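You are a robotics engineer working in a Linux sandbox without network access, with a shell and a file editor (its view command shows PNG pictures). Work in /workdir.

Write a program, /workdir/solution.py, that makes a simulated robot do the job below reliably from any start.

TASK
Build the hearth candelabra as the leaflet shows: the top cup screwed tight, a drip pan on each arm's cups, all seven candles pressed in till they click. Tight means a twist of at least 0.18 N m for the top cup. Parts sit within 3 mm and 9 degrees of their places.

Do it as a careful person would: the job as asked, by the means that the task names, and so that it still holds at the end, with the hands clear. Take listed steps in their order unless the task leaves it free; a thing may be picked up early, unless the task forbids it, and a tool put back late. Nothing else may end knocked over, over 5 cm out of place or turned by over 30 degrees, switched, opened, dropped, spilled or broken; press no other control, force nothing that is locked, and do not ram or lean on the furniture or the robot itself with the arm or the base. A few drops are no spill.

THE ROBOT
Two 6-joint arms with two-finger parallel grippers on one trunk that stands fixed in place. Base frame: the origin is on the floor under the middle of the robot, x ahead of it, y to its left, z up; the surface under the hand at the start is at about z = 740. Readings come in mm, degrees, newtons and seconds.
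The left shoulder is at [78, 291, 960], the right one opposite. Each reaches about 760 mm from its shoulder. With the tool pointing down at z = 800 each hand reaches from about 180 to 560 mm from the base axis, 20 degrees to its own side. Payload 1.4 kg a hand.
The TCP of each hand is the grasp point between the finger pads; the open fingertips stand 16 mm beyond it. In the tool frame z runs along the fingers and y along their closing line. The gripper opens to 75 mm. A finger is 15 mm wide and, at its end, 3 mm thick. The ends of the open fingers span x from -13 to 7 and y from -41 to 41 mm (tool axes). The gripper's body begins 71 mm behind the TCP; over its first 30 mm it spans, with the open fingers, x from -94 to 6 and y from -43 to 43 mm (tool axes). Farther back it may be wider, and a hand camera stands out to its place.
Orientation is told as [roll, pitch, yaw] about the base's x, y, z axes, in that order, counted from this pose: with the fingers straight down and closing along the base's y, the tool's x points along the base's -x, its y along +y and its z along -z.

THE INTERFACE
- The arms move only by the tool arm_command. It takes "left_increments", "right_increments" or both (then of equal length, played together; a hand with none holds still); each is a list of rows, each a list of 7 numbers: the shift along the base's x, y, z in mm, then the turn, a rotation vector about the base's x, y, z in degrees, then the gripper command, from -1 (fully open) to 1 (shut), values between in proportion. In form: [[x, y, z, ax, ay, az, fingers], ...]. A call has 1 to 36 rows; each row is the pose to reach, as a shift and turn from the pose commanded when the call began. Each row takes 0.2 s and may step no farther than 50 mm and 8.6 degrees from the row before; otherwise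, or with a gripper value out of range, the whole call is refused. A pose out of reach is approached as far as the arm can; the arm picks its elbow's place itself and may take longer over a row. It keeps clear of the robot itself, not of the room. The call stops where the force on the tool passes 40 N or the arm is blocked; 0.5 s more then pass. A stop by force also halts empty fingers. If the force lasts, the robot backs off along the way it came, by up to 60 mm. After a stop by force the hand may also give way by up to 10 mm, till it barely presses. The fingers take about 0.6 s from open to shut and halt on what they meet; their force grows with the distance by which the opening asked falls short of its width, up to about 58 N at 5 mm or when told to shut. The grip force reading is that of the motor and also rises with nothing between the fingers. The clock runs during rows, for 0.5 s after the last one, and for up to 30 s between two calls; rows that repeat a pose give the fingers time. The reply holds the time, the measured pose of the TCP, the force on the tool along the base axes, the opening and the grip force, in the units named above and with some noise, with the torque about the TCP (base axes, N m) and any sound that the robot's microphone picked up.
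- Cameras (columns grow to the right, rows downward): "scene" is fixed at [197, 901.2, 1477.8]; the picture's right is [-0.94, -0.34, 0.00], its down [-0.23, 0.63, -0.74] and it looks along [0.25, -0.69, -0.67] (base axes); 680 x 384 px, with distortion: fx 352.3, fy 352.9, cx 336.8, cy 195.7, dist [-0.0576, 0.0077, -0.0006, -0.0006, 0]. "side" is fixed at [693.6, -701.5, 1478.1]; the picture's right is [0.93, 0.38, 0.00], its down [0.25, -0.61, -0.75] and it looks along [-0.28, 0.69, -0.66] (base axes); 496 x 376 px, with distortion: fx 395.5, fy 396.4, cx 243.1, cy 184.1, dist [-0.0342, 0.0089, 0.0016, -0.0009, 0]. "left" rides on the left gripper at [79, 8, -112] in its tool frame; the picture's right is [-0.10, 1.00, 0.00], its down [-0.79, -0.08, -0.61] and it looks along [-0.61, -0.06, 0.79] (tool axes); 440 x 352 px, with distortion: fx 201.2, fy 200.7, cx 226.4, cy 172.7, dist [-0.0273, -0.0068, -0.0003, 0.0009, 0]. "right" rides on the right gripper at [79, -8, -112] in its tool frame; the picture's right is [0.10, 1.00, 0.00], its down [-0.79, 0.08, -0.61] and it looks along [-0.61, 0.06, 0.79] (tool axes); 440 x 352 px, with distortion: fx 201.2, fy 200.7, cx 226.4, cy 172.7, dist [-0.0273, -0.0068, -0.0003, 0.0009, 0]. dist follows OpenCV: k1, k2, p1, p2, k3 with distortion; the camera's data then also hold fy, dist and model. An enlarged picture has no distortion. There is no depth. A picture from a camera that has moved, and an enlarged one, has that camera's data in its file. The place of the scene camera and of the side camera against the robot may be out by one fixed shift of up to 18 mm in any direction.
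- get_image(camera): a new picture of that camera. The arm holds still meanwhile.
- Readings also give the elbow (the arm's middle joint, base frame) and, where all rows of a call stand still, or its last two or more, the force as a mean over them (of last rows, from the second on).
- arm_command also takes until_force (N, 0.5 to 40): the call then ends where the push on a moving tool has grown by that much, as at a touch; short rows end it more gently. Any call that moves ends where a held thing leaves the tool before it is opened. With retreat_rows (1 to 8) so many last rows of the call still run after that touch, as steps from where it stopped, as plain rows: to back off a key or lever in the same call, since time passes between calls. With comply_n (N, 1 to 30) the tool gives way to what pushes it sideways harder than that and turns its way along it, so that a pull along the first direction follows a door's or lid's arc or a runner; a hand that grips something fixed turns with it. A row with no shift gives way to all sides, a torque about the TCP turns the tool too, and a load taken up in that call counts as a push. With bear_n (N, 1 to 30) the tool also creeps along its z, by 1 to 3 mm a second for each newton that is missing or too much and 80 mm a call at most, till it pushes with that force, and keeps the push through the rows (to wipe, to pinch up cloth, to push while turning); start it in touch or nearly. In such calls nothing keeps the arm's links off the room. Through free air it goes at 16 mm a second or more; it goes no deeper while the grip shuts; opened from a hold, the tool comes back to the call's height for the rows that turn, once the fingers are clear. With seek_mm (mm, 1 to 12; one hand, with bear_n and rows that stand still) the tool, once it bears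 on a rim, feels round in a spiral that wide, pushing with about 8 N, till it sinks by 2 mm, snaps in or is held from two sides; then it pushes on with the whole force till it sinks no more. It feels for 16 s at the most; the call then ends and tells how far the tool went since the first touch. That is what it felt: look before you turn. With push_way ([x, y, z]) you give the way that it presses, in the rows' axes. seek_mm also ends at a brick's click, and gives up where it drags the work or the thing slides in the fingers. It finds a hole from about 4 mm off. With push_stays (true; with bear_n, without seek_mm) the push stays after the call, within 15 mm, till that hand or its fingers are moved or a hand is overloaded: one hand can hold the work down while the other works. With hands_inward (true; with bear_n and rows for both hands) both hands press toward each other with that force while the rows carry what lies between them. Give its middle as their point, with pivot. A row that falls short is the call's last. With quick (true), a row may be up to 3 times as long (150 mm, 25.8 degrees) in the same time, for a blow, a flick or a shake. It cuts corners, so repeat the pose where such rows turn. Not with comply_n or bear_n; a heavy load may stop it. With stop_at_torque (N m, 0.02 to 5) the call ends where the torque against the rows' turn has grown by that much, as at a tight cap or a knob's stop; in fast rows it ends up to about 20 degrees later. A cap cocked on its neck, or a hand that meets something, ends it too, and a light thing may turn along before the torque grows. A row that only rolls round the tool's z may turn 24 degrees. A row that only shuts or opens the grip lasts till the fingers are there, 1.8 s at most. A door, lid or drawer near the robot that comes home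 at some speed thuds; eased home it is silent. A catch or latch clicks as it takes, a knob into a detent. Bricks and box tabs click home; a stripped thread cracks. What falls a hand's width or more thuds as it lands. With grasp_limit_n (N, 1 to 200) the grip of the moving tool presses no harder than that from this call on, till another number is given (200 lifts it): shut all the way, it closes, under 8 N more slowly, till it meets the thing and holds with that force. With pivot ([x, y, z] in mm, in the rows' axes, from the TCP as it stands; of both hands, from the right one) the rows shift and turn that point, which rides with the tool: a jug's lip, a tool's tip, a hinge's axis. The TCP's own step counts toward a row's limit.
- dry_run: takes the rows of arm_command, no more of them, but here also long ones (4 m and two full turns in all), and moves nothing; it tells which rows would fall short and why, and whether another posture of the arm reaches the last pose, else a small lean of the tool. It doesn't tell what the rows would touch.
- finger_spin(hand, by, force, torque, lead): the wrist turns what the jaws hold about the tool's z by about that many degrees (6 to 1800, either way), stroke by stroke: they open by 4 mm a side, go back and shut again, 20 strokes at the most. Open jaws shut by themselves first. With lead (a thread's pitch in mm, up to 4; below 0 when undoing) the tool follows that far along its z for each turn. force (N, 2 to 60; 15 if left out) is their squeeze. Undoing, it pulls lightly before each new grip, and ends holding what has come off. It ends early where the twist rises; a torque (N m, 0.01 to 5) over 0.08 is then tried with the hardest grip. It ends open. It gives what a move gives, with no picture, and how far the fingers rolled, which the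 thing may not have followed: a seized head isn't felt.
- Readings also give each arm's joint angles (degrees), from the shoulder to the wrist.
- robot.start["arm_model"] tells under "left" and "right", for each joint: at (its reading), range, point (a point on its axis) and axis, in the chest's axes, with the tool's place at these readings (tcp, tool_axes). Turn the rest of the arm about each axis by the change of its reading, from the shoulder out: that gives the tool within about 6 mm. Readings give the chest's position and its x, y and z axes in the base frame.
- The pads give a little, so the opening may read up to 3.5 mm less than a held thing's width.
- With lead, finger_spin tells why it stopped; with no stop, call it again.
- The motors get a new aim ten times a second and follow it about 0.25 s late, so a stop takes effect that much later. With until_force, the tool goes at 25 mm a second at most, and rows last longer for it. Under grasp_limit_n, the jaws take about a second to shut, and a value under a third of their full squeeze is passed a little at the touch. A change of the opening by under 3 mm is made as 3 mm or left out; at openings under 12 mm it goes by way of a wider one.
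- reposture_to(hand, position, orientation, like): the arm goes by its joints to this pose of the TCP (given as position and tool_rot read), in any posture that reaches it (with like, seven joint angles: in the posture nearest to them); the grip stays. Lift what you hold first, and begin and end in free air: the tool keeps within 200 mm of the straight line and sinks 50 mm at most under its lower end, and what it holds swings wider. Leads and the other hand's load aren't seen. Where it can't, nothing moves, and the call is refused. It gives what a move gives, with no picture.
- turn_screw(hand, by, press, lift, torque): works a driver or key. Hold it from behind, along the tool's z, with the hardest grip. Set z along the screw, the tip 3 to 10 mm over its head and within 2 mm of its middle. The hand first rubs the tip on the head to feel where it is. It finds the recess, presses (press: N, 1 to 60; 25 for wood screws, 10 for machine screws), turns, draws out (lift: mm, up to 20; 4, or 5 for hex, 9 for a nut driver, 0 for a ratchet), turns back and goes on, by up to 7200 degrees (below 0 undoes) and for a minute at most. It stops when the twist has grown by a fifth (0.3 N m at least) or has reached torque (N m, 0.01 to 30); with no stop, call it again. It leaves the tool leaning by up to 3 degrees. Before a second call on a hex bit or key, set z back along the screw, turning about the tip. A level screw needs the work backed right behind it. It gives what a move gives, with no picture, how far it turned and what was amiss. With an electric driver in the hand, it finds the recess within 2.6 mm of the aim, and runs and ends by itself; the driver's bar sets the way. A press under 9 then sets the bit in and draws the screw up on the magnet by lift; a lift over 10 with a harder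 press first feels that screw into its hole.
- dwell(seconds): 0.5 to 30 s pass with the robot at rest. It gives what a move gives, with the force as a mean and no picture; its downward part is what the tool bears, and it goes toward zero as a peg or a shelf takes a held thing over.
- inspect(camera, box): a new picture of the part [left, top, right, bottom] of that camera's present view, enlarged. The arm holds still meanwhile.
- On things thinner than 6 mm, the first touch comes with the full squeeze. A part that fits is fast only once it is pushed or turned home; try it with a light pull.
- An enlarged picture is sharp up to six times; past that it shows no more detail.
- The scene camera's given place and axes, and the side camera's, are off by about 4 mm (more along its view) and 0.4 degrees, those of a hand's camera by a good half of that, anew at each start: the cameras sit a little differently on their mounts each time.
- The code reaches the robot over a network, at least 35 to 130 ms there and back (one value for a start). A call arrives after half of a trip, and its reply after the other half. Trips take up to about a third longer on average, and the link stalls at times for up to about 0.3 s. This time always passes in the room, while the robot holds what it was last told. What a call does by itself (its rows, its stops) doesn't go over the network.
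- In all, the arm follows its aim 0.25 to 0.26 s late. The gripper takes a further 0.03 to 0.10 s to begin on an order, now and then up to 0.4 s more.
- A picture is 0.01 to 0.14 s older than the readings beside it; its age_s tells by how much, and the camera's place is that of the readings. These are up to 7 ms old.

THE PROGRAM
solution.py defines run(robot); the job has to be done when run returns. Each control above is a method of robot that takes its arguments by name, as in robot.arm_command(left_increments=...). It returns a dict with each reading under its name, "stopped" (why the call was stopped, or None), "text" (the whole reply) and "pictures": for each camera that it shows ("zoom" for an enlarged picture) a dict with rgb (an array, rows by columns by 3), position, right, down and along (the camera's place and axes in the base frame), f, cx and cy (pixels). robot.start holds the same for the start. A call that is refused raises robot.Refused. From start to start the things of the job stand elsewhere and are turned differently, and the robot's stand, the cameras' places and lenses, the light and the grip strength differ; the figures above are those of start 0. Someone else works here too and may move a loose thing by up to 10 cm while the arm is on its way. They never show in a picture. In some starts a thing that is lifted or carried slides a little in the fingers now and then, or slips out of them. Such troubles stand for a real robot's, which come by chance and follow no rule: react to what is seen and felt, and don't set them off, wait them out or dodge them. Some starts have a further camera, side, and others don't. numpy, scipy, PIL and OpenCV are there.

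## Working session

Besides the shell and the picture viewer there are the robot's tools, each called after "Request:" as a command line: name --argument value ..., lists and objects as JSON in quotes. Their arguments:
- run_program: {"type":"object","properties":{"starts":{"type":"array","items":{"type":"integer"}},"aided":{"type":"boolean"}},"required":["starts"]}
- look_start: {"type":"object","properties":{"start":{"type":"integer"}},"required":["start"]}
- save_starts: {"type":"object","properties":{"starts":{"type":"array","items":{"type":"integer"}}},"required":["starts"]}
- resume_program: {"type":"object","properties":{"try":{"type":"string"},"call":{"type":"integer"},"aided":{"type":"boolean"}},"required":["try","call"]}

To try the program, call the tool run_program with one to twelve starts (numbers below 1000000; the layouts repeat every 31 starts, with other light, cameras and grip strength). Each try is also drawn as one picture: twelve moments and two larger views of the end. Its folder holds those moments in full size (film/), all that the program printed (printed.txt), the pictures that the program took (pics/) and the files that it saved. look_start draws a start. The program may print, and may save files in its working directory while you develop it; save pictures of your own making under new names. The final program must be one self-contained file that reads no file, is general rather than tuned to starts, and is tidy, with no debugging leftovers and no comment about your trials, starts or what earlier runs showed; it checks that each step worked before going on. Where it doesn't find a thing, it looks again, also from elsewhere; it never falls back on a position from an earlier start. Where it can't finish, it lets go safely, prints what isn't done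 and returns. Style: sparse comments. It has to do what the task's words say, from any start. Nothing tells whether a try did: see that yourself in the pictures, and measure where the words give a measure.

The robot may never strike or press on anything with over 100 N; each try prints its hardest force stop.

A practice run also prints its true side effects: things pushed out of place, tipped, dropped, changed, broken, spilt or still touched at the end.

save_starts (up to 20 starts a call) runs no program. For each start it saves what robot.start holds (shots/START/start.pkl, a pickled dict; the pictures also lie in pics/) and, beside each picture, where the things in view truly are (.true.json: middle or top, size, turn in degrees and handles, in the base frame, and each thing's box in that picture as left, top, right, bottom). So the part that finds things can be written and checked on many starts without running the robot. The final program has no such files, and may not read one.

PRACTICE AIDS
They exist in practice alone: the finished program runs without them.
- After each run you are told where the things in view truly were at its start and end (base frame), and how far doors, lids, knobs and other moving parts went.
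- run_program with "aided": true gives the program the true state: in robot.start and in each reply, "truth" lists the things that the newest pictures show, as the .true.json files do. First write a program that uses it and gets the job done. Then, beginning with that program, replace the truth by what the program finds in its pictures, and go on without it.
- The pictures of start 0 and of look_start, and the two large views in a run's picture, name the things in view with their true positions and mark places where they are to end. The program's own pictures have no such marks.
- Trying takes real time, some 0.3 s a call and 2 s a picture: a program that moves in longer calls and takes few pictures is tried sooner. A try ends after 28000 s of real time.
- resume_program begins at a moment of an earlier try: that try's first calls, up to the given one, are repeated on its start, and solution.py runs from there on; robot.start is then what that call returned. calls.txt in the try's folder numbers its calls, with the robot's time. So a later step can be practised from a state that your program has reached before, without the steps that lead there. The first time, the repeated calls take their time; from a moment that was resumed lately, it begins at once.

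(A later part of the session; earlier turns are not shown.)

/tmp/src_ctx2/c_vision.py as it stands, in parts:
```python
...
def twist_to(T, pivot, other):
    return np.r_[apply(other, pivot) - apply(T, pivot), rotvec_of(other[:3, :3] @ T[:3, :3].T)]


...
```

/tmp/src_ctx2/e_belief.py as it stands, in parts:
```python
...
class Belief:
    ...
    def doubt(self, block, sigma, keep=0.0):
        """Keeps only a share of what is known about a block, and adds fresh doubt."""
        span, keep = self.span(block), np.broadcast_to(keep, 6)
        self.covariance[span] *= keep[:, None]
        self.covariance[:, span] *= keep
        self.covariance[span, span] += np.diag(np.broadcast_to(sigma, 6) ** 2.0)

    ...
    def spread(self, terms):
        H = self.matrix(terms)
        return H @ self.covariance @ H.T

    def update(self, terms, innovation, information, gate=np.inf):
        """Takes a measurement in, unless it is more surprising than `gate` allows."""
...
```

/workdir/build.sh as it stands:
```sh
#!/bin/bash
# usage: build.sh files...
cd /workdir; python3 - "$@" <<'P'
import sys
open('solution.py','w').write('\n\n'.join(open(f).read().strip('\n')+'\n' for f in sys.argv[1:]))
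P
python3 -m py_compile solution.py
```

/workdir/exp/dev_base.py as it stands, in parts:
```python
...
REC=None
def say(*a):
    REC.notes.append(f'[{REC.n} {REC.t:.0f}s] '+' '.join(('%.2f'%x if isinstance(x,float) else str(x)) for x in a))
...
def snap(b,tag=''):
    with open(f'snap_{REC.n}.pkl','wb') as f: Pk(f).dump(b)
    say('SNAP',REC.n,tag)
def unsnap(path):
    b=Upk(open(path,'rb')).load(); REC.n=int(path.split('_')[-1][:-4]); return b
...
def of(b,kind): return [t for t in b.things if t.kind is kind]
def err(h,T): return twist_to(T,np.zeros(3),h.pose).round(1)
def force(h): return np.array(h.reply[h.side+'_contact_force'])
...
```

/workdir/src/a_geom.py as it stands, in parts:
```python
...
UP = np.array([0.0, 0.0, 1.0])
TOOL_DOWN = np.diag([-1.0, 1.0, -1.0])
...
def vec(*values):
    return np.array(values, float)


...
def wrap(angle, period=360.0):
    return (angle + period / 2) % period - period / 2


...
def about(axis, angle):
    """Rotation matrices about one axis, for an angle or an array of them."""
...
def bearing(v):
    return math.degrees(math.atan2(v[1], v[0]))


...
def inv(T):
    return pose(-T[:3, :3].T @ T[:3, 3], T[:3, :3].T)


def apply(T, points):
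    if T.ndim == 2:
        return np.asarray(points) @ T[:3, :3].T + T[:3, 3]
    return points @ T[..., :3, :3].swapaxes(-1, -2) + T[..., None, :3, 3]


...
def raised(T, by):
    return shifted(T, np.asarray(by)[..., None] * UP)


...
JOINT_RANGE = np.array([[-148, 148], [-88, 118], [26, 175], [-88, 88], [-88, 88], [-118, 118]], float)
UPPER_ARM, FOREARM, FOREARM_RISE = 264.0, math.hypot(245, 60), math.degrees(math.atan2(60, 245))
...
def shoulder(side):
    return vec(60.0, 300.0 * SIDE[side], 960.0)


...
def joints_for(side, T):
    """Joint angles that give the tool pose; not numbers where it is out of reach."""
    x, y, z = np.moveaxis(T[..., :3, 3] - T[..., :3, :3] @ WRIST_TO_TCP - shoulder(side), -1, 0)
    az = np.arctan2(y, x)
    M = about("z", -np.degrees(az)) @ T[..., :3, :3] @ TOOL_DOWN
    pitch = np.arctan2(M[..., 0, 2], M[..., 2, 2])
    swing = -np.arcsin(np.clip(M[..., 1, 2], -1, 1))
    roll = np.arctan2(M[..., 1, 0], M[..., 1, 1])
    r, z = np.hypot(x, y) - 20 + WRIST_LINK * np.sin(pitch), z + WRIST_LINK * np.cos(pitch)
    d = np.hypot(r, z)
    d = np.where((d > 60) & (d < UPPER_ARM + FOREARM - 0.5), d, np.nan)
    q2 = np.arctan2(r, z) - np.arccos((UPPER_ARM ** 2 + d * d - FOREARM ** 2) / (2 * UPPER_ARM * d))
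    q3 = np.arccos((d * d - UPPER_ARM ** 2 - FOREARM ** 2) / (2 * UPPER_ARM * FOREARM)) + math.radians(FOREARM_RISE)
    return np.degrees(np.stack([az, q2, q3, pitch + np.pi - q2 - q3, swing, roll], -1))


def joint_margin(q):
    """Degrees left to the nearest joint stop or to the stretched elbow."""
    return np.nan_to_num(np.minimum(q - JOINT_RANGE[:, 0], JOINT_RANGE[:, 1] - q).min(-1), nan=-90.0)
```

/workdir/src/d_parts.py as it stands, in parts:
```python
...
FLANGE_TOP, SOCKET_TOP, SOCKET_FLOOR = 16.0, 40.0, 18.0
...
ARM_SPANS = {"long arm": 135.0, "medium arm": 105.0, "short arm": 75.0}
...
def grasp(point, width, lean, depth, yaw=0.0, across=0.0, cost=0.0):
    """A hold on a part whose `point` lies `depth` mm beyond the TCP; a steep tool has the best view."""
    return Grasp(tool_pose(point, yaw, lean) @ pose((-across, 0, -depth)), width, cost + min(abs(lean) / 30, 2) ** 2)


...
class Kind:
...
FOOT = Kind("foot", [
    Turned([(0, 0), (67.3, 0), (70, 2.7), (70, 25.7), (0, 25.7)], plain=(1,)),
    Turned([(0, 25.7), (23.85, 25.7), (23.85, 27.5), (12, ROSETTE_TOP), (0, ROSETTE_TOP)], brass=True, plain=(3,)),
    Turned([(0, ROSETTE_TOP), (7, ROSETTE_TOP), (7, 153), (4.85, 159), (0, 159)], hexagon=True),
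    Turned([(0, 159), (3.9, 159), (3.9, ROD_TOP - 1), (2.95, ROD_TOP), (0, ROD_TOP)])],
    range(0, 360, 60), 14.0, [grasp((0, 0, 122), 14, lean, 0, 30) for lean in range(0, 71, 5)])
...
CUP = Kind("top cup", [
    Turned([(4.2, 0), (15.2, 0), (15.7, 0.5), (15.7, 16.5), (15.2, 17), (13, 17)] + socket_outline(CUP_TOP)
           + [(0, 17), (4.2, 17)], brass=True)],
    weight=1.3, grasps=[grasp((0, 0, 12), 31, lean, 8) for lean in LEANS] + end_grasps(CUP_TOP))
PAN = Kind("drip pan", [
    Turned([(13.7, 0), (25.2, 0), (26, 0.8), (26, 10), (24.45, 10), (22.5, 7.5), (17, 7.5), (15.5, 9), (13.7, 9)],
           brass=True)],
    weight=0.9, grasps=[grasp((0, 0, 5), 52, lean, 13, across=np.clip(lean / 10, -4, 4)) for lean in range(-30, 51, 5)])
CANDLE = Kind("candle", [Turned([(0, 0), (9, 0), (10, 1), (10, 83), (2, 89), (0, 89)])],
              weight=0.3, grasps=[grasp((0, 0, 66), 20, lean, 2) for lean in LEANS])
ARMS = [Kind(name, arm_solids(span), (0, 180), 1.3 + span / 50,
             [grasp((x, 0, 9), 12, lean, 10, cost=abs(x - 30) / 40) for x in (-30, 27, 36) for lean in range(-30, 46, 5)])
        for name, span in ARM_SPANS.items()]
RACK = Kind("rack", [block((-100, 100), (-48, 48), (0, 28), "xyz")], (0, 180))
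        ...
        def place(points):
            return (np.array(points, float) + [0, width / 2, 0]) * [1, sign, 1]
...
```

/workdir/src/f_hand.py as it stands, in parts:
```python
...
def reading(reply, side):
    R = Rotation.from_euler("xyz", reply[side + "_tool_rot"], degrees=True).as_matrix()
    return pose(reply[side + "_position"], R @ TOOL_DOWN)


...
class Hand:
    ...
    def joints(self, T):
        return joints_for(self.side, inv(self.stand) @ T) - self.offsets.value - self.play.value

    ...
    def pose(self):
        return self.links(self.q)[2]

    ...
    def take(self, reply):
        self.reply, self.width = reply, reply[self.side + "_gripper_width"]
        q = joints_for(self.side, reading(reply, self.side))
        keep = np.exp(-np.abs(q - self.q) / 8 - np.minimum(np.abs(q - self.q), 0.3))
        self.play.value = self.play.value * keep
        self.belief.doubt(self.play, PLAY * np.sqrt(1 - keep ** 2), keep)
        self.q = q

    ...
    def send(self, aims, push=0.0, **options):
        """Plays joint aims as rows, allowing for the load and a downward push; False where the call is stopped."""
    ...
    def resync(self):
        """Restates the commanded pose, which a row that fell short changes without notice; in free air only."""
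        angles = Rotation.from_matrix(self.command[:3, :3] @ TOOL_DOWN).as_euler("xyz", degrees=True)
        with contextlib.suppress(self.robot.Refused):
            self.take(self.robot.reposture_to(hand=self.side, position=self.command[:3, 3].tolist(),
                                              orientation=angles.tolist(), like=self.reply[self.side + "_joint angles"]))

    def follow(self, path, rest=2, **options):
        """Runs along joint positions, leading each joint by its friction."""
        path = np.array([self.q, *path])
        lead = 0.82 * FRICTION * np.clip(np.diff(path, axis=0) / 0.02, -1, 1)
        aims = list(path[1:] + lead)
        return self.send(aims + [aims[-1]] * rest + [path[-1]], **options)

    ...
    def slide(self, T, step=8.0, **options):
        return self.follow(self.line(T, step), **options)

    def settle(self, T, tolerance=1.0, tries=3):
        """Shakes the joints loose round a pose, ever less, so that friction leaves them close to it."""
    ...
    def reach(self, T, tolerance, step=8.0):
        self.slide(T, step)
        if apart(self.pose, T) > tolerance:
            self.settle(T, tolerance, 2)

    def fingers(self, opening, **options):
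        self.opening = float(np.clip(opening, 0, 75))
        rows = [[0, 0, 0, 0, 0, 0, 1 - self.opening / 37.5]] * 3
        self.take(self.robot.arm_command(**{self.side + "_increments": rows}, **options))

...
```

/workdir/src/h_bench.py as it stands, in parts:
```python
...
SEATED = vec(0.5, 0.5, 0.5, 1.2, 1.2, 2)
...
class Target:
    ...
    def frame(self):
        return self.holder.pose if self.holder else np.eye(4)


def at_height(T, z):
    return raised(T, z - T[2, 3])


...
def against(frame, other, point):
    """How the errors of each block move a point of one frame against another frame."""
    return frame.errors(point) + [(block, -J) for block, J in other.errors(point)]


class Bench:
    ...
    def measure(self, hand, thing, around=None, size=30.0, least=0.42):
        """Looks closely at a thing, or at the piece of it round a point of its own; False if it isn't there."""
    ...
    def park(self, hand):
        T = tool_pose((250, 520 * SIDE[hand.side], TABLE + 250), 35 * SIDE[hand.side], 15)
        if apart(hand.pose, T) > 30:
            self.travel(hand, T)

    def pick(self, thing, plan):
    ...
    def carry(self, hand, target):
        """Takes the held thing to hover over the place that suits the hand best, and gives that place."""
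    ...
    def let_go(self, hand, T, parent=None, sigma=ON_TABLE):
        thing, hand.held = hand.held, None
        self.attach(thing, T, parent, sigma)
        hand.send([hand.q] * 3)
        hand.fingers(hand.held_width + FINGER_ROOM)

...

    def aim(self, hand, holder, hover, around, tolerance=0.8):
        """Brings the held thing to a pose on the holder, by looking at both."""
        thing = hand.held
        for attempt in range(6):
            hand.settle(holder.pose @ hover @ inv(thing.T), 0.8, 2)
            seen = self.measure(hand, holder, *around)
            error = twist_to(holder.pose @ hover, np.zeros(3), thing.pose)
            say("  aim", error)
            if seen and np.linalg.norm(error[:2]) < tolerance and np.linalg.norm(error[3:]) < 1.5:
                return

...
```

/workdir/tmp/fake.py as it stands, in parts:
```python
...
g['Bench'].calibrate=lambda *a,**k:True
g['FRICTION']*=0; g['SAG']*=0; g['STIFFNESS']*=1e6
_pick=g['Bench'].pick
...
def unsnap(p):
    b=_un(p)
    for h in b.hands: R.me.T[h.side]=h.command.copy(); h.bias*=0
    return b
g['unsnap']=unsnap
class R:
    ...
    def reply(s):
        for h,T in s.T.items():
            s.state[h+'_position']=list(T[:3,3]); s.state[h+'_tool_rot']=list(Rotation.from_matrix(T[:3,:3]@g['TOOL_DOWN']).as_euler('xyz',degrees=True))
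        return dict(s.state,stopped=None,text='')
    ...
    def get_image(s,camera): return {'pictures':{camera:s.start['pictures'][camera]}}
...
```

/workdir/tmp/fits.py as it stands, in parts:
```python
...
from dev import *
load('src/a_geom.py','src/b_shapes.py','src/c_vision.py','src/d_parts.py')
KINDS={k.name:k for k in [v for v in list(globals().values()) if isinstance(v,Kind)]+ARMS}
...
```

View /workdir/tmp/a.png

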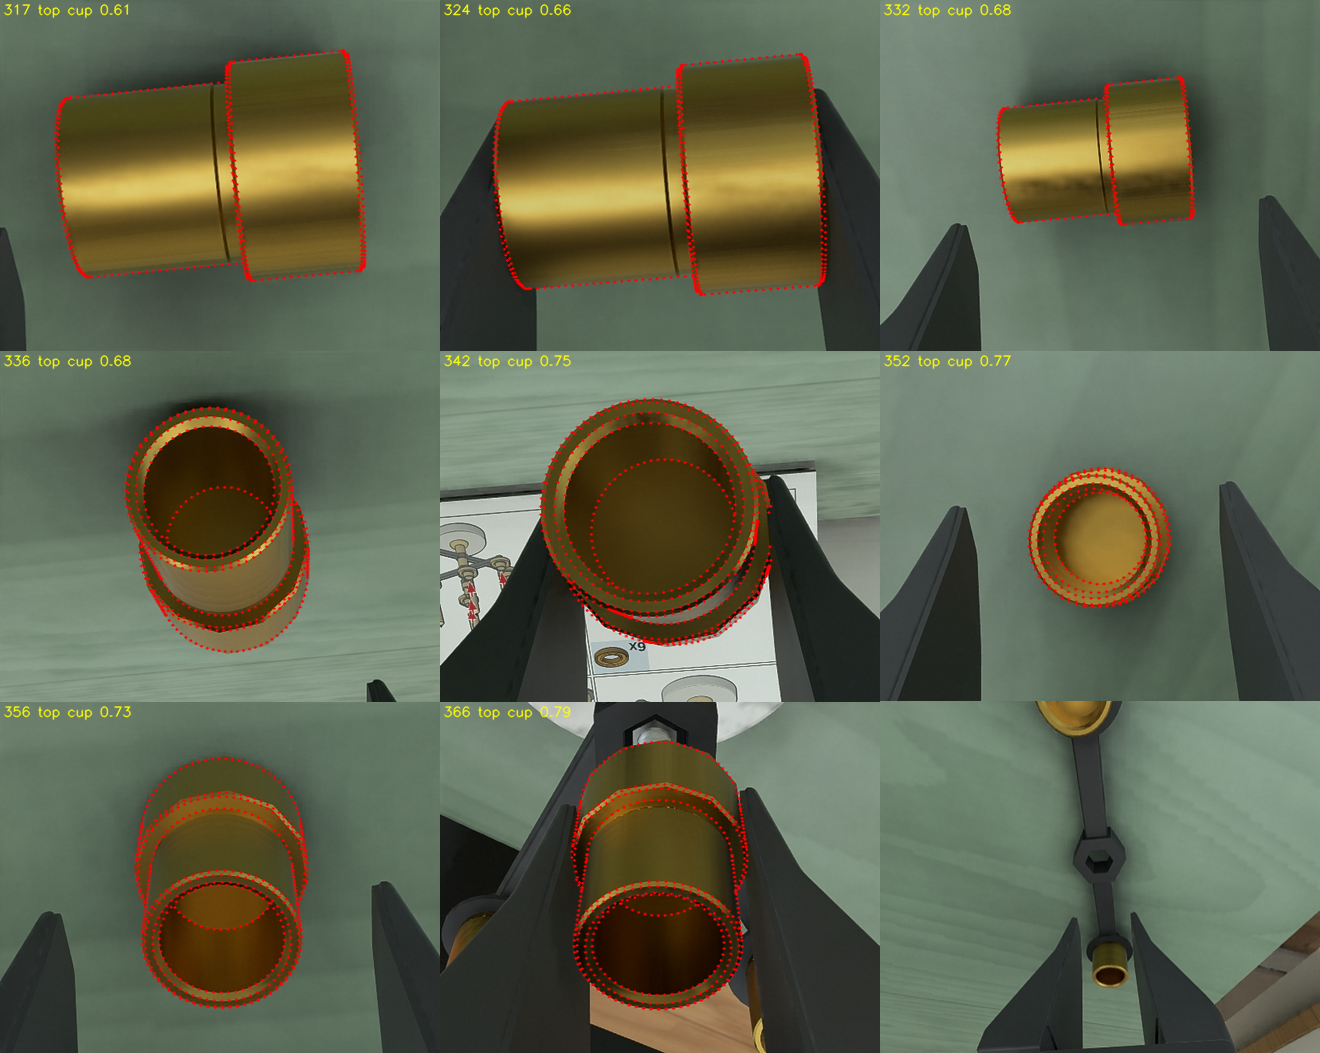

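```bash
cd /workdir && cat > exp/e12.py <<'E'
import re
def extra(r): return [l for l in r['text'].split('\n') if not re.match(r'(left_|right_|chest|t:|left joints)',l)],[k for k in r if not re.match(r'(left_|right_|chest|t$|text|truth|pictures|stopped|left joints)',k)]
def main(robot):
    b=unsnap('/workdir/runs/018_start0/snap_382.pkl'); L,R=b.hands
    foot=of(b,FOOT)[0]; cup=of(b,CUP)[0]
    for i in range(4):
        r=robot.finger_spin(hand='left',by=1080,force=20,torque=0.25,lead=1.25); L.take(r)
        say(extra(r),r['stopped'],r['left_position'],r['left_tool_rot'],r['left_gripper_width'],r['left_wrist_torque'],L.q)
        robot.get_image(camera='left'); say([t for t in REC.truth if t['name'] in('top cup','candelabra foot')])
        snap(b)
        if r['stopped']: break
E
./build.sh src/[a-k]*.py exp/dev_base.py exp/e12.py; sed -i "s/^g\['FRICTION'\]\*=0;/g['FRICTION']*=0; g['SHAKE']*=0; g['BIAS_LIMIT']*=0;/" tmp/fake.py
```

```text
(no output)
```

Request:
resume_program --try "runs/018_start0" --call 382 --aided true

```text
start 0: the program ran to its end; ended at 1149 s after 4 calls; force stops 0; side effects: none; picture: runs/019_start0/film.png
truly, at the start (base frame, mm): candelabra foot middle [483.0, 116.0, 827.0], turned 91.0 degrees; brass sleeve middle [242.0, 247.0, 754.0], turned 20.0 degrees; long iron arm middle [515.0, 433.0, 760.0], turned 0.0 degrees; brass sleeve middle [450.0, 263.0, 754.0], turned 71.0 degrees; medium iron arm middle [473.0, 339.0, 760.0], turned 1.0 degrees; brass sleeve middle [359.0, 53.0, 754.0], turned 158.0 degrees; short iron arm middle [344.0, 578.0, 760.0], turned 23.0 degrees; drip pan middle [281.0, 10.0, 745.0], turned 154.0 degrees; drip pan middle [430.0, -53.0, 745.0], turned 163.0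 degrees; drip pan middle [343.0, -252.0, 745.0], turned 151.0 degrees; drip pan middle [391.0, 239.0, 745.0], turned 92.0 degrees; drip pan middle [356.0, -400.0, 745.0], turned 13.0 degrees; drip pan middle [542.0, -8.0, 745.0], turned -50.0 degrees; top cup middle [325.0, 203.0, 756.0], turned -78.0 degrees; dinner candle middle [490.0, -135.0, 794.0], turned -94.0 degrees; dinner candle middle [486.0, -187.0, 794.0], turned -94.0 degrees
truly, at the end (base frame, mm): candelabra foot middle [355.0, 43.0, 827.0], turned 56.0 degrees; brass sleeve middle [355.0, 43.0, 790.0], turned 44.0 degrees; long iron arm middle [355.0, 43.0, 824.0], turned -63.0 degrees; brass sleeve middle [355.0, 43.0, 832.0], turned 33.0 degrees; medium iron arm middle [355.0, 43.0, 866.0], turned -4.0 degrees; brass sleeve middle [355.0, 43.0, 874.0], turned 135.0 degrees; short iron arm middle [355.0, 43.0, 908.0], turned -128.0 degrees; drip pan middle [326.0, -323.0, 745.0], turned 96.0 degrees; drip pan middle [415.0, -466.0, 745.0], turned 96.0 degrees; drip pan middle [343.0, -252.0, 745.0], turned 151.0 degrees; drip pan middle [240.0, 462.0, 745.0], turned 132.0 degrees; drip pan middle [356.0, -400.0, 745.0], turned 13.0 degrees; drip pan middle [542.0, -8.0, 745.0], turned -50.0 degrees; top cup middle [355.0, 43.0, 929.0], turned 171.0 degrees; dinner candle middle [490.0, -135.0, 794.0], turned -94.0 degrees; dinner candle middle [486.0, -187.0, 794.0], turned -94.0 degrees
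calls 386 real 149 cpu 0
```

```bash
cd /workdir && cut -c1-600 runs/019_start0/notes.txt
```

```text
[383 1046s] (['fingers rolled: 205.0', 'strokes: 3'], ['fingers rolled', 'strokes']) None [357.8, 46.2, 937.5] [-2.4, -0.3, -151.1] 75.00 [0.06, 0.02, 0.05] [ -46.82   26.2    81.9    74.3     0.3  -104.28]
[384 1046s] [{'name': 'candelabra foot', 'centre': [354.0, 42.0, 827.0], 'size': [140.0, 140.0, 174.0], 'yaw': 60.0, 'tilt': 0, 'foot_top_z': [740.0, 914.0]}, {'name': 'top cup', 'centre': [354.0, 42.0, 929.0], 'size': [32.0, 32.0, 41.0], 'yaw': -24.0, 'tilt': 0, 'foot_top_z': [909.0, 950.0]}]
[384 1046s] SNAP 384 
[385 1149s] STOP finger_spin the twist at the wrist rose to the torque asked for
[385 1149s] (['fingers rolled: 172.0', 'strokes: 5', 'stopped: the twist at the wrist rose to the torque asked for'], ['fingers rolled', 'strokes']) the twist at the wrist rose to the torque asked for [353.7, 46.4, 909.1] [0.1, 1.4, 13.4] 74.80 [0.0, 0.0, -0.06] [-35.48  34.35  76.17  70.48  -0.99  48.88]
[386 1149s] [{'name': 'candelabra foot', 'centre': [355.0, 43.0, 827.0], 'size': [140.0, 140.0, 174.0], 'yaw': 56.0, 'tilt': 0, 'foot_top_z': [740.0, 914.0]}, {'name': 'top cup', 'centre': [355.0, 43.0, 929.0], 'size': [32.0, 32.0, 41.0], 'yaw': 171.0, 'tilt': 0, 'foot_top_z': [908.0, 949.0]}]
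[386 1149s] SNAP 386 
```

```bash
cd /workdir
cat > exp/e13.py <<'E'
def tr(): return [(t['centre'][2],t['yaw']) for t in REC.truth if t['name'] in('top cup','candelabra foot')]
def main(robot):
    b=unsnap('/workdir/runs/018_start0/snap_382.pkl'); L,R=b.hands; h=L
    foot=of(b,FOOT)[0]; cup=of(b,CUP)[0]
    out=bearing(foot.pose[:3,3]-shoulder('left'))
    def roll(): return wrap(bearing(-h.pose[:3,0])-out)
    def stroke(z0,z1,last,step,**o):
        n=int(abs(last-roll())/step)+1; k=np.arange(1,n+1)/n
        P=apply(foot.pose,np.outer(z0+(z1-z0)*k,UP)); poses=pose(P,about('z',out+roll()+(last-roll())*k)@TOOL_DOWN)
        ok=h.follow(h.joints(poses),**o); return ok,err(h,poses[-1]),h.reply['left_wrist_torque'][2],force(h)
    z=169.5
    say('first',stroke(z+17,z+16,-113,10)); b.let_go(h,cup.pose,foot,SEATED); z-=.4
    for i in range(12):
        h.fingers(54); say('back',stroke(z+34,z+37,113,14)[1])
        h.fingers(0,grasp_limit_n=12); w=h.width
        r=stroke(z+37,z+36,-113,12,stop_at_torque=0.12); z-=.78
        robot.get_image(camera='left'); say('turn',i,w,r,roll(),tr())
        if not r[0]: break
    h.fingers(54); say('back',stroke(199,199,40,14)[1]); h.resync(); h.reach(pose(apply(foot.pose,(0,0,199)),h.pose[:3,:3]),1.5); snap(b)
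    h.fingers(0,grasp_limit_n=200); r0=roll(); say('w',h.width,h.reply['left_finger_force'])
    for i in range(1,16):
        T=pose(apply(foot.pose,(0,0,199)),about('z',out+r0-i*1.2)@TOOL_DOWN); h.send([h.joints(T)]*3)
        if i%3==0: robot.get_image(camera='left')
        say('cmd',-i*1.2,'got',roll()-r0,'tq',h.reply['left_wrist_torque'],force(h),tr() if i%3==0 else '')
E
./build.sh src/[a-k]*.py exp/dev_base.py exp/e13.py && timeout 500 python3 tmp/fake.py | tail -3
```

```text
calls 495 real 0 cpu 0
```

Request:
resume_program --try "runs/018_start0" --call 382 --aided true

```text
start 0: the program ran to its end; ended at 1199 s after 106 calls; force stops 0; side effects: cd top is still touched; picture: runs/020_start0/film.png
truly, at the start (base frame, mm): candelabra foot middle [483.0, 116.0, 827.0], turned 91.0 degrees; brass sleeve middle [242.0, 247.0, 754.0], turned 20.0 degrees; long iron arm middle [515.0, 433.0, 760.0], turned 0.0 degrees; brass sleeve middle [450.0, 263.0, 754.0], turned 71.0 degrees; medium iron arm middle [473.0, 339.0, 760.0], turned 1.0 degrees; brass sleeve middle [359.0, 53.0, 754.0], turned 158.0 degrees; short iron arm middle [344.0, 578.0, 760.0], turned 23.0 degrees; drip pan middle [281.0, 10.0, 745.0], turned 154.0 degrees; drip pan middle [430.0, -53.0, 745.0], turned 163.0 degrees; drip pan middle [343.0, -252.0, 745.0], turned 151.0 degrees; drip pan middle [391.0, 239.0, 745.0], turned 92.0 degrees; drip pan middle [356.0, -400.0, 745.0], turned 13.0 degrees; drip pan middle [542.0, -8.0, 745.0], turned -50.0 degrees; top cup middle [325.0, 203.0, 756.0], turned -78.0 degrees; dinner candle middle [490.0, -135.0, 794.0], turned -94.0 degrees; dinner candle middle [486.0, -187.0, 794.0], turned -94.0 degrees
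truly, at the end (base frame, mm): candelabra foot middle [354.0, 42.0, 827.0], turned 60.0 degrees; brass sleeve middle [354.0, 42.0, 790.0], turned 48.0 degrees; long iron arm middle [354.0, 42.0, 824.0], turned -60.0 degrees; brass sleeve middle [354.0, 41.0, 832.0], turned 36.0 degrees; medium iron arm middle [354.0, 42.0, 866.0], turned -1.0 degrees; brass sleeve middle [354.0, 42.0, 874.0], turned 138.0 degrees; short iron arm middle [354.0, 42.0, 908.0], turned -121.0 degrees; drip pan middle [326.0, -323.0, 745.0], turned 96.0 degrees; drip pan middle [415.0, -466.0, 745.0], turned 96.0 degrees; drip pan middle [343.0, -252.0, 745.0], turned 151.0 degrees; drip pan middle [240.0, 462.0, 745.0], turned 132.0 degrees; drip pan middle [356.0, -400.0, 745.0], turned 13.0 degrees; drip pan middle [542.0, -8.0, 745.0], turned -50.0 degrees; top cup middle [354.0, 42.0, 922.0], turned 151.0 degrees; dinner candle middle [490.0, -135.0, 794.0], turned -94.0 degrees; dinner candle middle [486.0, -187.0, 794.0], turned -94.0 degrees
calls 488 real 313 cpu 1
```

```bash
cd /workdir && grep -v "fingers l" runs/020_start0/notes.txt | cut -c1-200 | sed 's/array//g;s/  */ /g'
```

```text
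[383 982s] first (True, ([-0.5, -0.4, 2.9, -0.1, -0.1, 0.7]), 0.04, ([ 0.1, -0.1, -0.4]))
[388 991s] back [-1.6 0.8 -0.4 0.1 0.3 -0.4]
[392 1002s] turn 0 25.80 (True, ([-1.3, -0.3, 0.1, 0. , 0.2, 1.2]), 0.03, ([-0.9, 1.2, 0.3])) -111.75 [(827.0, 60.0), (929.0, -47.0)]
[395 1009s] back [-1. -0.3 -0. 0. 0.4 -0.5]
[399 1020s] turn 1 25.80 (True, ([ 0.3, 0.3, 0.2, 0.3, -0.1, 1.1]), 0.07, ([-0.5, 0.5, 0.4])) -111.93 [(827.0, 60.0), (928.0, 90.0)]
[402 1027s] back [-0.8 0.2 -2.2 0.5 0.3 -0.5]
[406 1036s] turn 2 25.20 (True, ([ 0.1, 0.3, -1.6, 0.3, -0.1, 1.4]), 0.03, ([-0.8, 1.5, -0.4])) -111.63 [(827.0, 60.0), (928.0, -136.0)]
[409 1043s] back [-0.2 0.6 -1.4 0.4 0.2 -0.5]
[413 1053s] turn 3 25.80 (True, ([-0.3, 0.1, -1. , 0.1, -0. , 1. ]), 0.09, ([-1.1, 0.9, 0.1])) -112.04 [(827.0, 60.0), (927.0, 2.0)]
[416 1060s] back [-0.4 0.1 -1.1 0.2 0.3 -0.3]
[420 1070s] turn 4 25.50 (True, ([-0.1, 0.1, -0.7, 0.3, -0.1, 1.2]), 0.04, ([-0.4, 1.4, 0.7])) -111.84 [(827.0, 60.0), (926.0, 135.0)]
[423 1076s] back [-0.5 -0.3 -1.6 0.4 0.2 -0.5]
[427 1086s] turn 5 25.80 (True, ([-0.1, 0.1, -1.2, 0.2, 0. , 1.1]), 0.06, ([-0.7, 1.6, 0. ])) -111.94 [(827.0, 60.0), (925.0, -87.0)]
[430 1093s] back [-0.3 -0.4 -1. 0.2 0.2 -0.4]
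[434 1103s] turn 6 25.50 (True, ([ 0.2, 0.3, -0.5, 0.2, -0.2, 1.1]), 0.07, ([-0.3, 1.3, -0.4])) -111.94 [(827.0, 60.0), (924.0, 46.0)]
[437 1110s] back [-1. -0.5 -1.5 0.3 0.2 -0.5]
[441 1119s] turn 7 25.80 (True, ([ 0.1, 0.4, -1.2, 0.4, -0.1, 1.1]), 0.03, ([-1. , 1.4, -0.6])) -111.93 [(827.0, 60.0), (924.0, -176.0)]
[444 1126s] back [-0.3 -0.4 -2.3 0.5 0.2 -0.5]
[448 1136s] turn 8 25.50 (True, ([ 0.2, 0. , -2.1, 0.4, -0.1, 1.2]), 0.04, ([-0.9, 0.3, -0.8])) -111.83 [(827.0, 60.0), (923.0, -41.0)]
[451 1142s] back [-0. -0.3 -1.2 0.5 0.2 -0.5]
[455 1152s] turn 9 25.50 (True, ([ 0.8, 0.4, -1.2, 0.2, -0.1, 1.9]), 0.13, ([-0.9, 0.7, 0.3])) -111.14 [(827.0, 60.0), (922.0, 166.0)]
[458 1159s] back [ 0. -0.2 -1.7 0.4 0.2 -0.4]
[460 1164s] STOP arm_command stopped in row 3 (left hand): the torque grew by the amount asked; the commanded pose is now the measured one
[461 1164s] turn 10 25.80 (False, ([ -0.8, -1. , -0.8, -1.1, 1.5, -150.9]), -0.09, ([ 0.7, -0.8, 3.7])) 96.09 [(827.0, 60.0), (922.0, 162.0)]
[463 1167s] back [ 3. -1.9 2.6 -0.7 -0.8 3.1]
[464 1168s] resync l
[465 1170s] slide l [358. 42. 939.] err [-0.4 0.3 -2. 0.3 0.4 -0.1] F [ 2. -1. 1.]
[467 1178s] settle l [358. 42. 939.] err [ 0.5 0.1 -0.8 0.1 0.2 -0.1] F [-1. 1. -1.]
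[467 1178s] SNAP 467 
[468 1179s] w 24.80 57.60
[469 1181s] cmd -1.20 got -0.10 tq [-0.07, -0.04, 0.07] [-4.3 2.4 -2.3] 
[470 1182s] cmd -2.40 got -0.71 tq [0.04, -0.04, 0.13] [-4.3 2.9 -3.4] 
[472 1183s] cmd -3.60 got -1.00 tq [0.25, 0.09, 0.19] [-2.7 0.4 -2.6] [(827.0, 60.0), (922.0, 162.0)]
[473 1185s] cmd -4.80 got -1.90 tq [0.31, 0.11, 0.22] [-2.4 1. -2.2] 
[474 1186s] cmd -6.00 got -3.50 tq [0.07, 0.0, 0.27] [-5. 2.7 -2.9] 
[476 1187s] cmd -7.20 got -4.10 tq [0.29, 0.16, 0.29] [-3.1 0.8 -2.6] [(827.0, 60.0), (922.0, 160.0)]
[477 1188s] cmd -8.40 got -5.30 tq [0.38, 0.14, 0.28] [-3.4 0.5 -2.7] 
[478 1190s] cmd -9.60 got -6.70 tq [0.09, 0.02, 0.26] [-4.9 2.2 -1.8] 
[480 1191s] cmd -10.80 got -7.70 tq [0.34, 0.14, 0.27] [-1.7 0.8 -2.2] [(827.0, 60.0), (922.0, 157.0)]
[481 1192s] cmd -12.00 got -9.00 tq [0.09, 0.03, 0.3] [-4.4 2.9 -2. ] 
[482 1194s] cmd -13.20 got -9.90 tq [0.36, 0.15, 0.28] [-2.8 0.1 -2.3] 
[484 1195s] cmd -14.40 got -11.40 tq [0.0, -0.1, 0.35] [-4.6 2.3 -0.3] [(827.0, 60.0), (922.0, 154.0)]
[485 1196s] cmd -15.60 got -12.30 tq [0.34, 0.12, 0.31] [-3.1 0.8 0.2] 
[486 1198s] cmd -16.80 got -13.80 tq [0.03, -0.06, 0.31] [-4.4 1.9 0.1] 
[488 1199s] cmd -18.00 got -14.60 tq [0.28, 0.1, 0.33] [-2.5 0.3 0.1] [(827.0, 60.0), (922.0, 151.0)]
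```

```bash
cd /workdir && cat > exp/e14.py <<'E'
import re
def tr(): return [(t['centre'][2],t['yaw']) for t in REC.truth if t['name'] in('top cup','candelabra foot')]
def extra(r): return [l for l in r['text'].split('\n') if not re.match(r'(left_|right_|chest|t:|left joints)',l)],[k for k in r if not re.match(r'(left_|right_|chest|t$|text|truth|pictures|stopped|left joints)',k)]
def main(robot):
    b=unsnap('/workdir/runs/020_start0/snap_467.pkl'); L,R=b.hands; h=L
    foot=of(b,FOOT)[0]; cup=of(b,CUP)[0]
    out=bearing(foot.pose[:3,3]-shoulder('left'))
    def roll(): return wrap(bearing(-h.pose[:3,0])-out)
    h.fingers(0); r0=roll()
    for i in range(1,19):
        Ts=pose(apply(foot.pose,(0,0,199)),about('z',out+r0-i*8+np.arange(7,-1,-1))@TOOL_DOWN); h.send(list(h.joints(Ts)))
        robot.get_image(camera='left')
        say('cmd',-i*8,'lag',roll()-r0+i*8,'tq',h.reply['left_wrist_torque'][2],tr(),extra(h.reply))
E
./build.sh src/[a-k]*.py exp/dev_base.py exp/e14.py
```

```text
(no output)
```

Request:
resume_program --try "runs/020_start0" --call 467 --aided true

```text
start 0: the program ran to its end; ended at 1225 s after 37 calls; force stops 0; side effects: cd top is still touched; picture: runs/021_start0/film.png
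truly, at the start (base frame, mm): candelabra foot middle [483.0, 116.0, 827.0], turned 91.0 degrees; brass sleeve middle [242.0, 247.0, 754.0], turned 20.0 degrees; long iron arm middle [515.0, 433.0, 760.0], turned 0.0 degrees; brass sleeve middle [450.0, 263.0, 754.0], turned 71.0 degrees; medium iron arm middle [473.0, 339.0, 760.0], turned 1.0 degrees; brass sleeve middle [359.0, 53.0, 754.0], turned 158.0 degrees; short iron arm middle [344.0, 578.0, 760.0], turned 23.0 degrees; drip pan middle [281.0, 10.0, 745.0], turned 154.0 degrees; drip pan middle [430.0, -53.0, 745.0], turned 163.0 degrees; drip pan middle [343.0, -252.0, 745.0], turned 151.0 degrees; drip pan middle [391.0, 239.0, 745.0], turned 92.0 degrees; drip pan middle [356.0, -400.0, 745.0], turned 13.0 degrees; drip pan middle [542.0, -8.0, 745.0], turned -50.0 degrees; top cup middle [325.0, 203.0, 756.0], turned -78.0 degrees; dinner candle middle [490.0, -135.0, 794.0], turned -94.0 degrees; dinner candle middle [486.0, -187.0, 794.0], turned -94.0 degrees
truly, at the end (base frame, mm): candelabra foot middle [354.0, 42.0, 827.0], turned 60.0 degrees; brass sleeve middle [354.0, 42.0, 790.0], turned 48.0 degrees; long iron arm middle [354.0, 42.0, 824.0], turned -60.0 degrees; brass sleeve middle [354.0, 42.0, 832.0], turned 37.0 degrees; medium iron arm middle [354.0, 42.0, 866.0], turned 0.0 degrees; brass sleeve middle [354.0, 42.0, 874.0], turned 138.0 degrees; short iron arm middle [354.0, 42.0, 908.0], turned -120.0 degrees; drip pan middle [326.0, -323.0, 745.0], turned 96.0 degrees; drip pan middle [415.0, -466.0, 745.0], turned 96.0 degrees; drip pan middle [343.0, -252.0, 745.0], turned 151.0 degrees; drip pan middle [240.0, 462.0, 745.0], turned 132.0 degrees; drip pan middle [356.0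, -400.0, 745.0], turned 13.0 degrees; drip pan middle [542.0, -8.0, 745.0], turned -50.0 degrees; top cup middle [354.0, 42.0, 922.0], turned 161.0 degrees; dinner candle middle [490.0, -135.0, 794.0], turned -94.0 degrees; dinner candle middle [486.0, -187.0, 794.0], turned -94.0 degrees
calls 504 real 103 cpu 1
```

```bash
cd /workdir && grep -v "fingers l" runs/021_start0/notes.txt | cut -c1-200 | sed 's/array//g;s/  */ /g'
```

```text
[470 1183s] cmd -8 lag 2.30 tq 0.21 [(827.0, 60.0), (922.0, 162.0)] ([], [])
[472 1186s] cmd -16 lag 2.30 tq 0.18 [(827.0, 60.0), (922.0, 162.0)] ([], [])
[474 1188s] cmd -24 lag 2.30 tq 0.17 [(827.0, 60.0), (922.0, 162.0)] ([], [])
[476 1191s] cmd -32 lag 1.80 tq 0.07 [(827.0, 60.0), (922.0, 162.0)] ([], [])
[478 1193s] cmd -40 lag 2.50 tq 0.24 [(827.0, 60.0), (922.0, 162.0)] ([], [])
[480 1195s] cmd -48 lag 2.40 tq 0.19 [(827.0, 60.0), (922.0, 162.0)] ([], [])
[482 1198s] cmd -56 lag 2.10 tq 0.13 [(827.0, 60.0), (922.0, 161.0)] ([], [])
[484 1200s] cmd -64 lag 1.50 tq 0.06 [(827.0, 60.0), (922.0, 161.0)] ([], [])
[486 1203s] cmd -72 lag 2.50 tq 0.22 [(827.0, 60.0), (922.0, 161.0)] ([], [])
[488 1205s] cmd -80 lag 1.51 tq 0.08 [(827.0, 60.0), (922.0, 161.0)] ([], [])
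[490 1208s] cmd -88 lag 1.29 tq 0.16 [(827.0, 60.0), (922.0, 161.0)] ([], [])
[492 1211s] cmd -96 lag 0.25 tq 0.05 [(827.0, 60.0), (922.0, 161.0)] ([], [])
[493 1212s] STOP arm_command stopped in row 1 (left hand): the held thing left the tool; the commanded pose is now the measured one
[494 1212s] cmd -104 lag 7.61 tq 0.00 [(827.0, 60.0), (922.0, 161.0)] (['stopped in row 1 (left hand): the held thing left the tool; the commanded pose is now the measured one'], [])
[496 1215s] cmd -112 lag 0.60 tq 0.07 [(827.0, 60.0), (922.0, 161.0)] ([], [])
[498 1217s] cmd -120 lag 0.50 tq 0.01 [(827.0, 60.0), (922.0, 161.0)] ([], [])
[500 1220s] cmd -128 lag 0.70 tq 0.06 [(827.0, 60.0), (922.0, 161.0)] ([], [])
[502 1222s] cmd -136 lag 0.09 tq 0.03 [(827.0, 60.0), (922.0, 161.0)] ([], [])
[504 1224s] cmd -144 lag -0.51 tq 0.03 [(827.0, 60.0), (922.0, 161.0)] ([], [])
```

```bash
cd /workdir && sed -i 's/h.fingers(0); r0/h.fingers(0,grasp_limit_n=200); r0/' exp/e14.py && ./build.sh src/[a-k]*.py exp/dev_base.py exp/e14.py
```

```text
(no output)
```

Request:
resume_program --try "runs/020_start0" --call 467 --aided true

```text
start 0: the program ran to its end; ended at 1223 s after 37 calls; force stops 0; side effects: cd top is still touched; picture: runs/022_start0/film.png
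truly, at the start (base frame, mm): candelabra foot middle [483.0, 116.0, 827.0], turned 91.0 degrees; brass sleeve middle [242.0, 247.0, 754.0], turned 20.0 degrees; long iron arm middle [515.0, 433.0, 760.0], turned 0.0 degrees; brass sleeve middle [450.0, 263.0, 754.0], turned 71.0 degrees; medium iron arm middle [473.0, 339.0, 760.0], turned 1.0 degrees; brass sleeve middle [359.0, 53.0, 754.0], turned 158.0 degrees; short iron arm middle [344.0, 578.0, 760.0], turned 23.0 degrees; drip pan middle [281.0, 10.0, 745.0], turned 154.0 degrees; drip pan middle [430.0, -53.0, 745.0], turned 163.0 degrees; drip pan middle [343.0, -252.0, 745.0], turned 151.0 degrees; drip pan middle [391.0, 239.0, 745.0], turned 92.0 degrees; drip pan middle [356.0, -400.0, 745.0], turned 13.0 degrees; drip pan middle [542.0, -8.0, 745.0], turned -50.0 degrees; top cup middle [325.0, 203.0, 756.0], turned -78.0 degrees; dinner candle middle [490.0, -135.0, 794.0], turned -94.0 degrees; dinner candle middle [486.0, -187.0, 794.0], turned -94.0 degrees
truly, at the end (base frame, mm): candelabra foot middle [354.0, 42.0, 827.0], turned 60.0 degrees; brass sleeve middle [354.0, 42.0, 790.0], turned 47.0 degrees; long iron arm middle [354.0, 42.0, 824.0], turned -60.0 degrees; brass sleeve middle [354.0, 42.0, 832.0], turned 36.0 degrees; medium iron arm middle [354.0, 42.0, 866.0], turned -1.0 degrees; brass sleeve middle [354.0, 42.0, 874.0], turned 137.0 degrees; short iron arm middle [354.0, 42.0, 908.0], turned -121.0 degrees; drip pan middle [326.0, -323.0, 745.0], turned 96.0 degrees; drip pan middle [415.0, -466.0, 745.0], turned 96.0 degrees; drip pan middle [343.0, -252.0, 745.0], turned 151.0 degrees; drip pan middle [240.0, 462.0, 745.0], turned 132.0 degrees; drip pan middle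 [356.0, -400.0, 745.0], turned 13.0 degrees; drip pan middle [542.0, -8.0, 745.0], turned -50.0 degrees; top cup middle [354.0, 42.0, 922.0], turned 124.0 degrees; dinner candle middle [490.0, -135.0, 794.0], turned -94.0 degrees; dinner candle middle [486.0, -187.0, 794.0], turned -94.0 degrees
calls 504 real 101 cpu 0
```

```bash
cd /workdir && grep -v "fingers l" runs/022_start0/notes.txt | cut -c1-200 | sed 's/array//g;s/  */ /g'
```

```text
[470 1182s] cmd -8 lag 3.30 tq 0.30 [(827.0, 60.0), (922.0, 160.0)] ([], [])
[472 1184s] cmd -16 lag 3.50 tq 0.32 [(827.0, 60.0), (922.0, 152.0)] ([], [])
[474 1186s] cmd -24 lag 4.10 tq 0.46 [(827.0, 60.0), (922.0, 146.0)] ([], [])
[476 1189s] cmd -32 lag 4.60 tq 0.52 [(827.0, 60.0), (922.0, 139.0)] ([], [])
[478 1191s] cmd -40 lag 5.60 tq 0.68 [(827.0, 60.0), (922.0, 134.0)] ([], [])
[480 1194s] cmd -48 lag 6.70 tq 0.85 [(827.0, 60.0), (922.0, 128.0)] ([], [])
[482 1196s] cmd -56 lag 5.50 tq 0.63 [(827.0, 60.0), (922.0, 125.0)] ([], [])
[484 1198s] cmd -64 lag 3.90 tq 0.40 [(827.0, 60.0), (922.0, 125.0)] ([], [])
[486 1201s] cmd -72 lag 3.60 tq 0.36 [(827.0, 60.0), (922.0, 125.0)] ([], [])
[488 1203s] cmd -80 lag 5.11 tq 0.63 [(827.0, 60.0), (922.0, 125.0)] ([], [])
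[490 1206s] cmd -88 lag 1.99 tq 0.15 [(827.0, 60.0), (922.0, 125.0)] ([], [])
[492 1208s] cmd -96 lag 2.88 tq 0.37 [(827.0, 60.0), (922.0, 125.0)] ([], [])
[493 1211s] STOP arm_command stopped in row 8 (left hand): the held thing left the tool; the commanded pose is now the measured one
[494 1211s] cmd -104 lag 0.82 tq -0.01 [(827.0, 60.0), (922.0, 124.0)] (['stopped in row 8 (left hand): the held thing left the tool; the commanded pose is now the measured one'], [])
[496 1213s] cmd -112 lag 0.81 tq 0.05 [(827.0, 60.0), (922.0, 124.0)] ([], [])
[498 1215s] cmd -120 lag 0.90 tq 0.06 [(827.0, 60.0), (922.0, 124.0)] ([], [])
[500 1218s] cmd -128 lag 0.28 tq 0.01 [(827.0, 60.0), (922.0, 124.0)] ([], [])
[502 1220s] cmd -136 lag -0.03 tq 0.01 [(827.0, 60.0), (922.0, 124.0)] ([], [])
[504 1222s] cmd -144 lag -0.03 tq 0.06 [(827.0, 60.0), (922.0, 124.0)] ([], [])
```

```bash
cd /workdir
cat > src/j_seat.py <<'E'
# ---------------------------------------------------------------- putting parts together

class Seat(Target):
    """A part's place on a holder. Its underside meets the holder at the height `mouth`; it may drop the last bit."""

    def __init__(self, kind, holder, place, mouth, drops=(0,), grasps=None):
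        drops = np.array(drops, float)
        super().__init__(holder, raised(place, drops)[:, None] @ kind.spins, mouth + 14, drops[:, None] / 15, grasps)
        self.kind, self.place, self.mouth = kind, place, mouth


def look_at_seat(bench, hand, seat):
    if seat.holder.kind is FOOT:
        return bench.measure(hand, seat.holder)
    return bench.measure(hand, seat.holder, at_height(seat.place, seat.mouth)[:3, 3], 45)


def aim(bench, hand, seat, hover, tolerance):
    """Brings the held thing to a pose on the holder, by looking at both."""
    thing, holder = hand.held, seat.holder
    for attempt in range(5):
        hand.settle(holder.pose @ hover @ inv(thing.T), tolerance, 1 + (attempt > 0))
        seen = look_at_seat(bench, hand, seat)
        error = twist_to(holder.pose @ hover, np.zeros(3), thing.pose)
        say("  aim", error, np.sqrt(bench.belief.spread(against(thing, holder, thing.pose[:3, 3])).diagonal()))
        if seen and np.linalg.norm(error[:2]) < tolerance and np.linalg.norm(error[3:]) < 1.5:
            return


def height_on(hand, seat):
    return (inv(seat.frame) @ hand.held.pose)[2, 3]


def lower(hand, seat, place, z, step):
    """Slides the held thing down to a height on the holder; gives how far it stays above."""
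    hand.slide(seat.frame @ at_height(place, z) @ inv(hand.held.T), step)
    return height_on(hand, seat) - z
E
python3 - <<'E'
p='src/h_bench.py'; s=open(p).read()
s=s[:s.index("    def aim(self")].rstrip()+"\n"; open(p,'w').write(s)
E
cat > exp/e15.py <<'E'
import re
def extra(r): return [l for l in r['text'].split('\n') if not re.match(r'(left|right|chest|t:)',l)],[(k,r[k]) for k in r if not re.match(r'(left|right|chest|t$|text|truth|pictures|stopped)',k)]
def tr(name,P):
    c=[t for t in REC.truth if t['name']==name]
    return min(((t['centre'],t['tilt']) for t in c),key=lambda t:np.linalg.norm(t[0]-P)) if c else None
def best(b,kind,seat):
    ps=[(b.plan(t,seat),t) for t in of(b,kind) if t.parent is None or t.parent.kind is RACK]
    return max((p for p in ps if p[0]),key=lambda p:p[0].merit)
def main(robot):
    b=unsnap('/workdir/runs/020_start0/snap_467.pkl'); L,R=b.hands; REC.n=488
    foot=of(b,FOOT)[0]; cup=of(b,CUP)[0]; cup.T=pose((0,0,162))
    L.take(robot.start); L.command=reading(robot.start,'left'); L.resync(); L.fingers(54); L.slide(raised(L.pose,40)); b.measure(L,cup); b.park(L)
    socks=[(of(b,k)[0],e*ARM_SPANS[k.name]) for k in ARMS for e in(-1,1)]
    for arm,x in socks:
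        seat=Seat(PAN,arm,pose((x,0,FLANGE_TOP)),SOCKET_TOP)
        plan,pan=best(b,PAN,seat); hand=plan.hand; say('PAN',arm.kind.name,x,hand.side,plan.merit,plan.grasp.cost)
        b.pick(pan,plan); place=b.carry(hand,seat)
        b.belief.doubt(arm,vec(.2,.2,.3,.3,.3,1),1); b.measure(hand,pan); look_at_seat(b,hand,seat)
        aim(b,hand,seat,at_height(place,seat.mouth+6),0.8)
        s=lower(hand,seat,place,seat.mouth-10,1.5); say('short',s)
        if s>5: hand.settle(seat.frame@at_height(place,seat.mouth-10)@inv(pan.T),2,1); say('shaken',height_on(hand,seat))
        s=lower(hand,seat,place,FLANGE_TOP-2,3); say('short',s)
        b.let_go(hand,seat.frame@place,arm,SEATED); hand.slide(raised(hand.pose,45)); b.measure(hand,pan); say('seated',pan.T[:3,3],tr('drip pan',pan.middle))
    snap(b)
    for arm,x in socks[:2]:
        seat=Seat(CANDLE,arm,pose((x,0,SOCKET_FLOOR)),SOCKET_TOP)
        plan,c=best(b,CANDLE,seat); hand=plan.hand; say('CANDLE',arm.kind.name,x,hand.side,plan.merit,plan.grasp.cost)
        b.pick(c,plan); place=b.carry(hand,seat)
        b.belief.doubt(arm,vec(.2,.2,.3,.3,.3,1),1); b.measure(hand,c); look_at_seat(b,hand,seat)
        aim(b,hand,seat,at_height(place,seat.mouth+6),0.8)
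        s=lower(hand,seat,place,seat.mouth-12,1.5); say('short',s); snap(b)
        if s>6: return
        for F in range(0,28,2):
            q=hand.joints(seat.frame@place@inv(c.T)); hand.send([q]*3,push=F)
            say('push',F,'h',height_on(hand,seat),'F',force(hand),'err',err(hand,seat.frame@place@inv(c.T)),extra(hand.reply))
            if 'click' in hand.reply['text']: break
        hand.send([q]*3); b.let_go(hand,seat.frame@place,arm,SEATED); hand.slide(raised(hand.pose,50)); b.measure(hand,c); say('seated',c.T[:3,3],tr('dinner candle',c.middle),tr('candelabra foot',foot.middle))
    snap(b)
E
./build.sh src/[a-k]*.py exp/dev_base.py exp/e15.py && timeout 500 python3 tmp/fake.py | tail -3; grep "PAN\|CANDLE" /tmp/fake/notes.txt
```

```text
numpy.linalg.LinAlgError: SVD did not converge

calls 491 real 0 cpu 0
numpy/linalg/_linalg.py:2431: RuntimeWarning: invalid value encountered in det
  r = _umath_linalg.det(a, signature=signature)
```

```bash
cd /workdir && python3 - <<'E'
p='src/a_geom.py'; s=open(p).read()
s=s.replace('''    d = np.hypot(r, z)
    d = np.where((d > 60) & (d < UPPER_ARM + FOREARM - 0.5), d, np.nan)
''','''    d = np.clip(np.hypot(r, z), 40, UPPER_ARM + FOREARM - 0.01)
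''').replace("not numbers where it is out of reach","out of their range where the pose is out of reach")
s=s.replace("np.nan_to_num(np.minimum(q - JOINT_RANGE[:, 0], JOINT_RANGE[:, 1] - q).min(-1), nan=-90.0)","np.minimum(q - JOINT_RANGE[:, 0], JOINT_RANGE[:, 1] - q).min(-1)")
open(p,'w').write(s)
p='tmp/fake.py'; s=open(p).read()
s=s.replace("h.bias*=0\n","h.bias*=0\n    R.me.start.update(R.me.reply())\n"); open(p,'w').write(s)
E
./build.sh src/[a-k]*.py exp/dev_base.py exp/e15.py && timeout 500 python3 tmp/fake.py | tail -3; grep "PAN\|CANDLE" /tmp/fake/notes.txt
```

```text
calls 642 real 2 cpu 3
[493 0s] PAN long arm -135.00 left -0.30 0.00
[508 0s] PAN long arm 135.00 right -0.25 0.00
[524 0s] PAN medium arm -105.00 right -0.28 0.00
[539 0s] PAN medium arm 105.00 right -0.66 0.44
[555 0s] PAN short arm -75.00 right -0.93 0.69
[571 0s] PAN short arm 75.00 right -0.72 0.44
[585 0s] CANDLE long arm -135.00 right -0.71 0.44
[614 0s] CANDLE long arm 135.00 right -0.27 0.00
```

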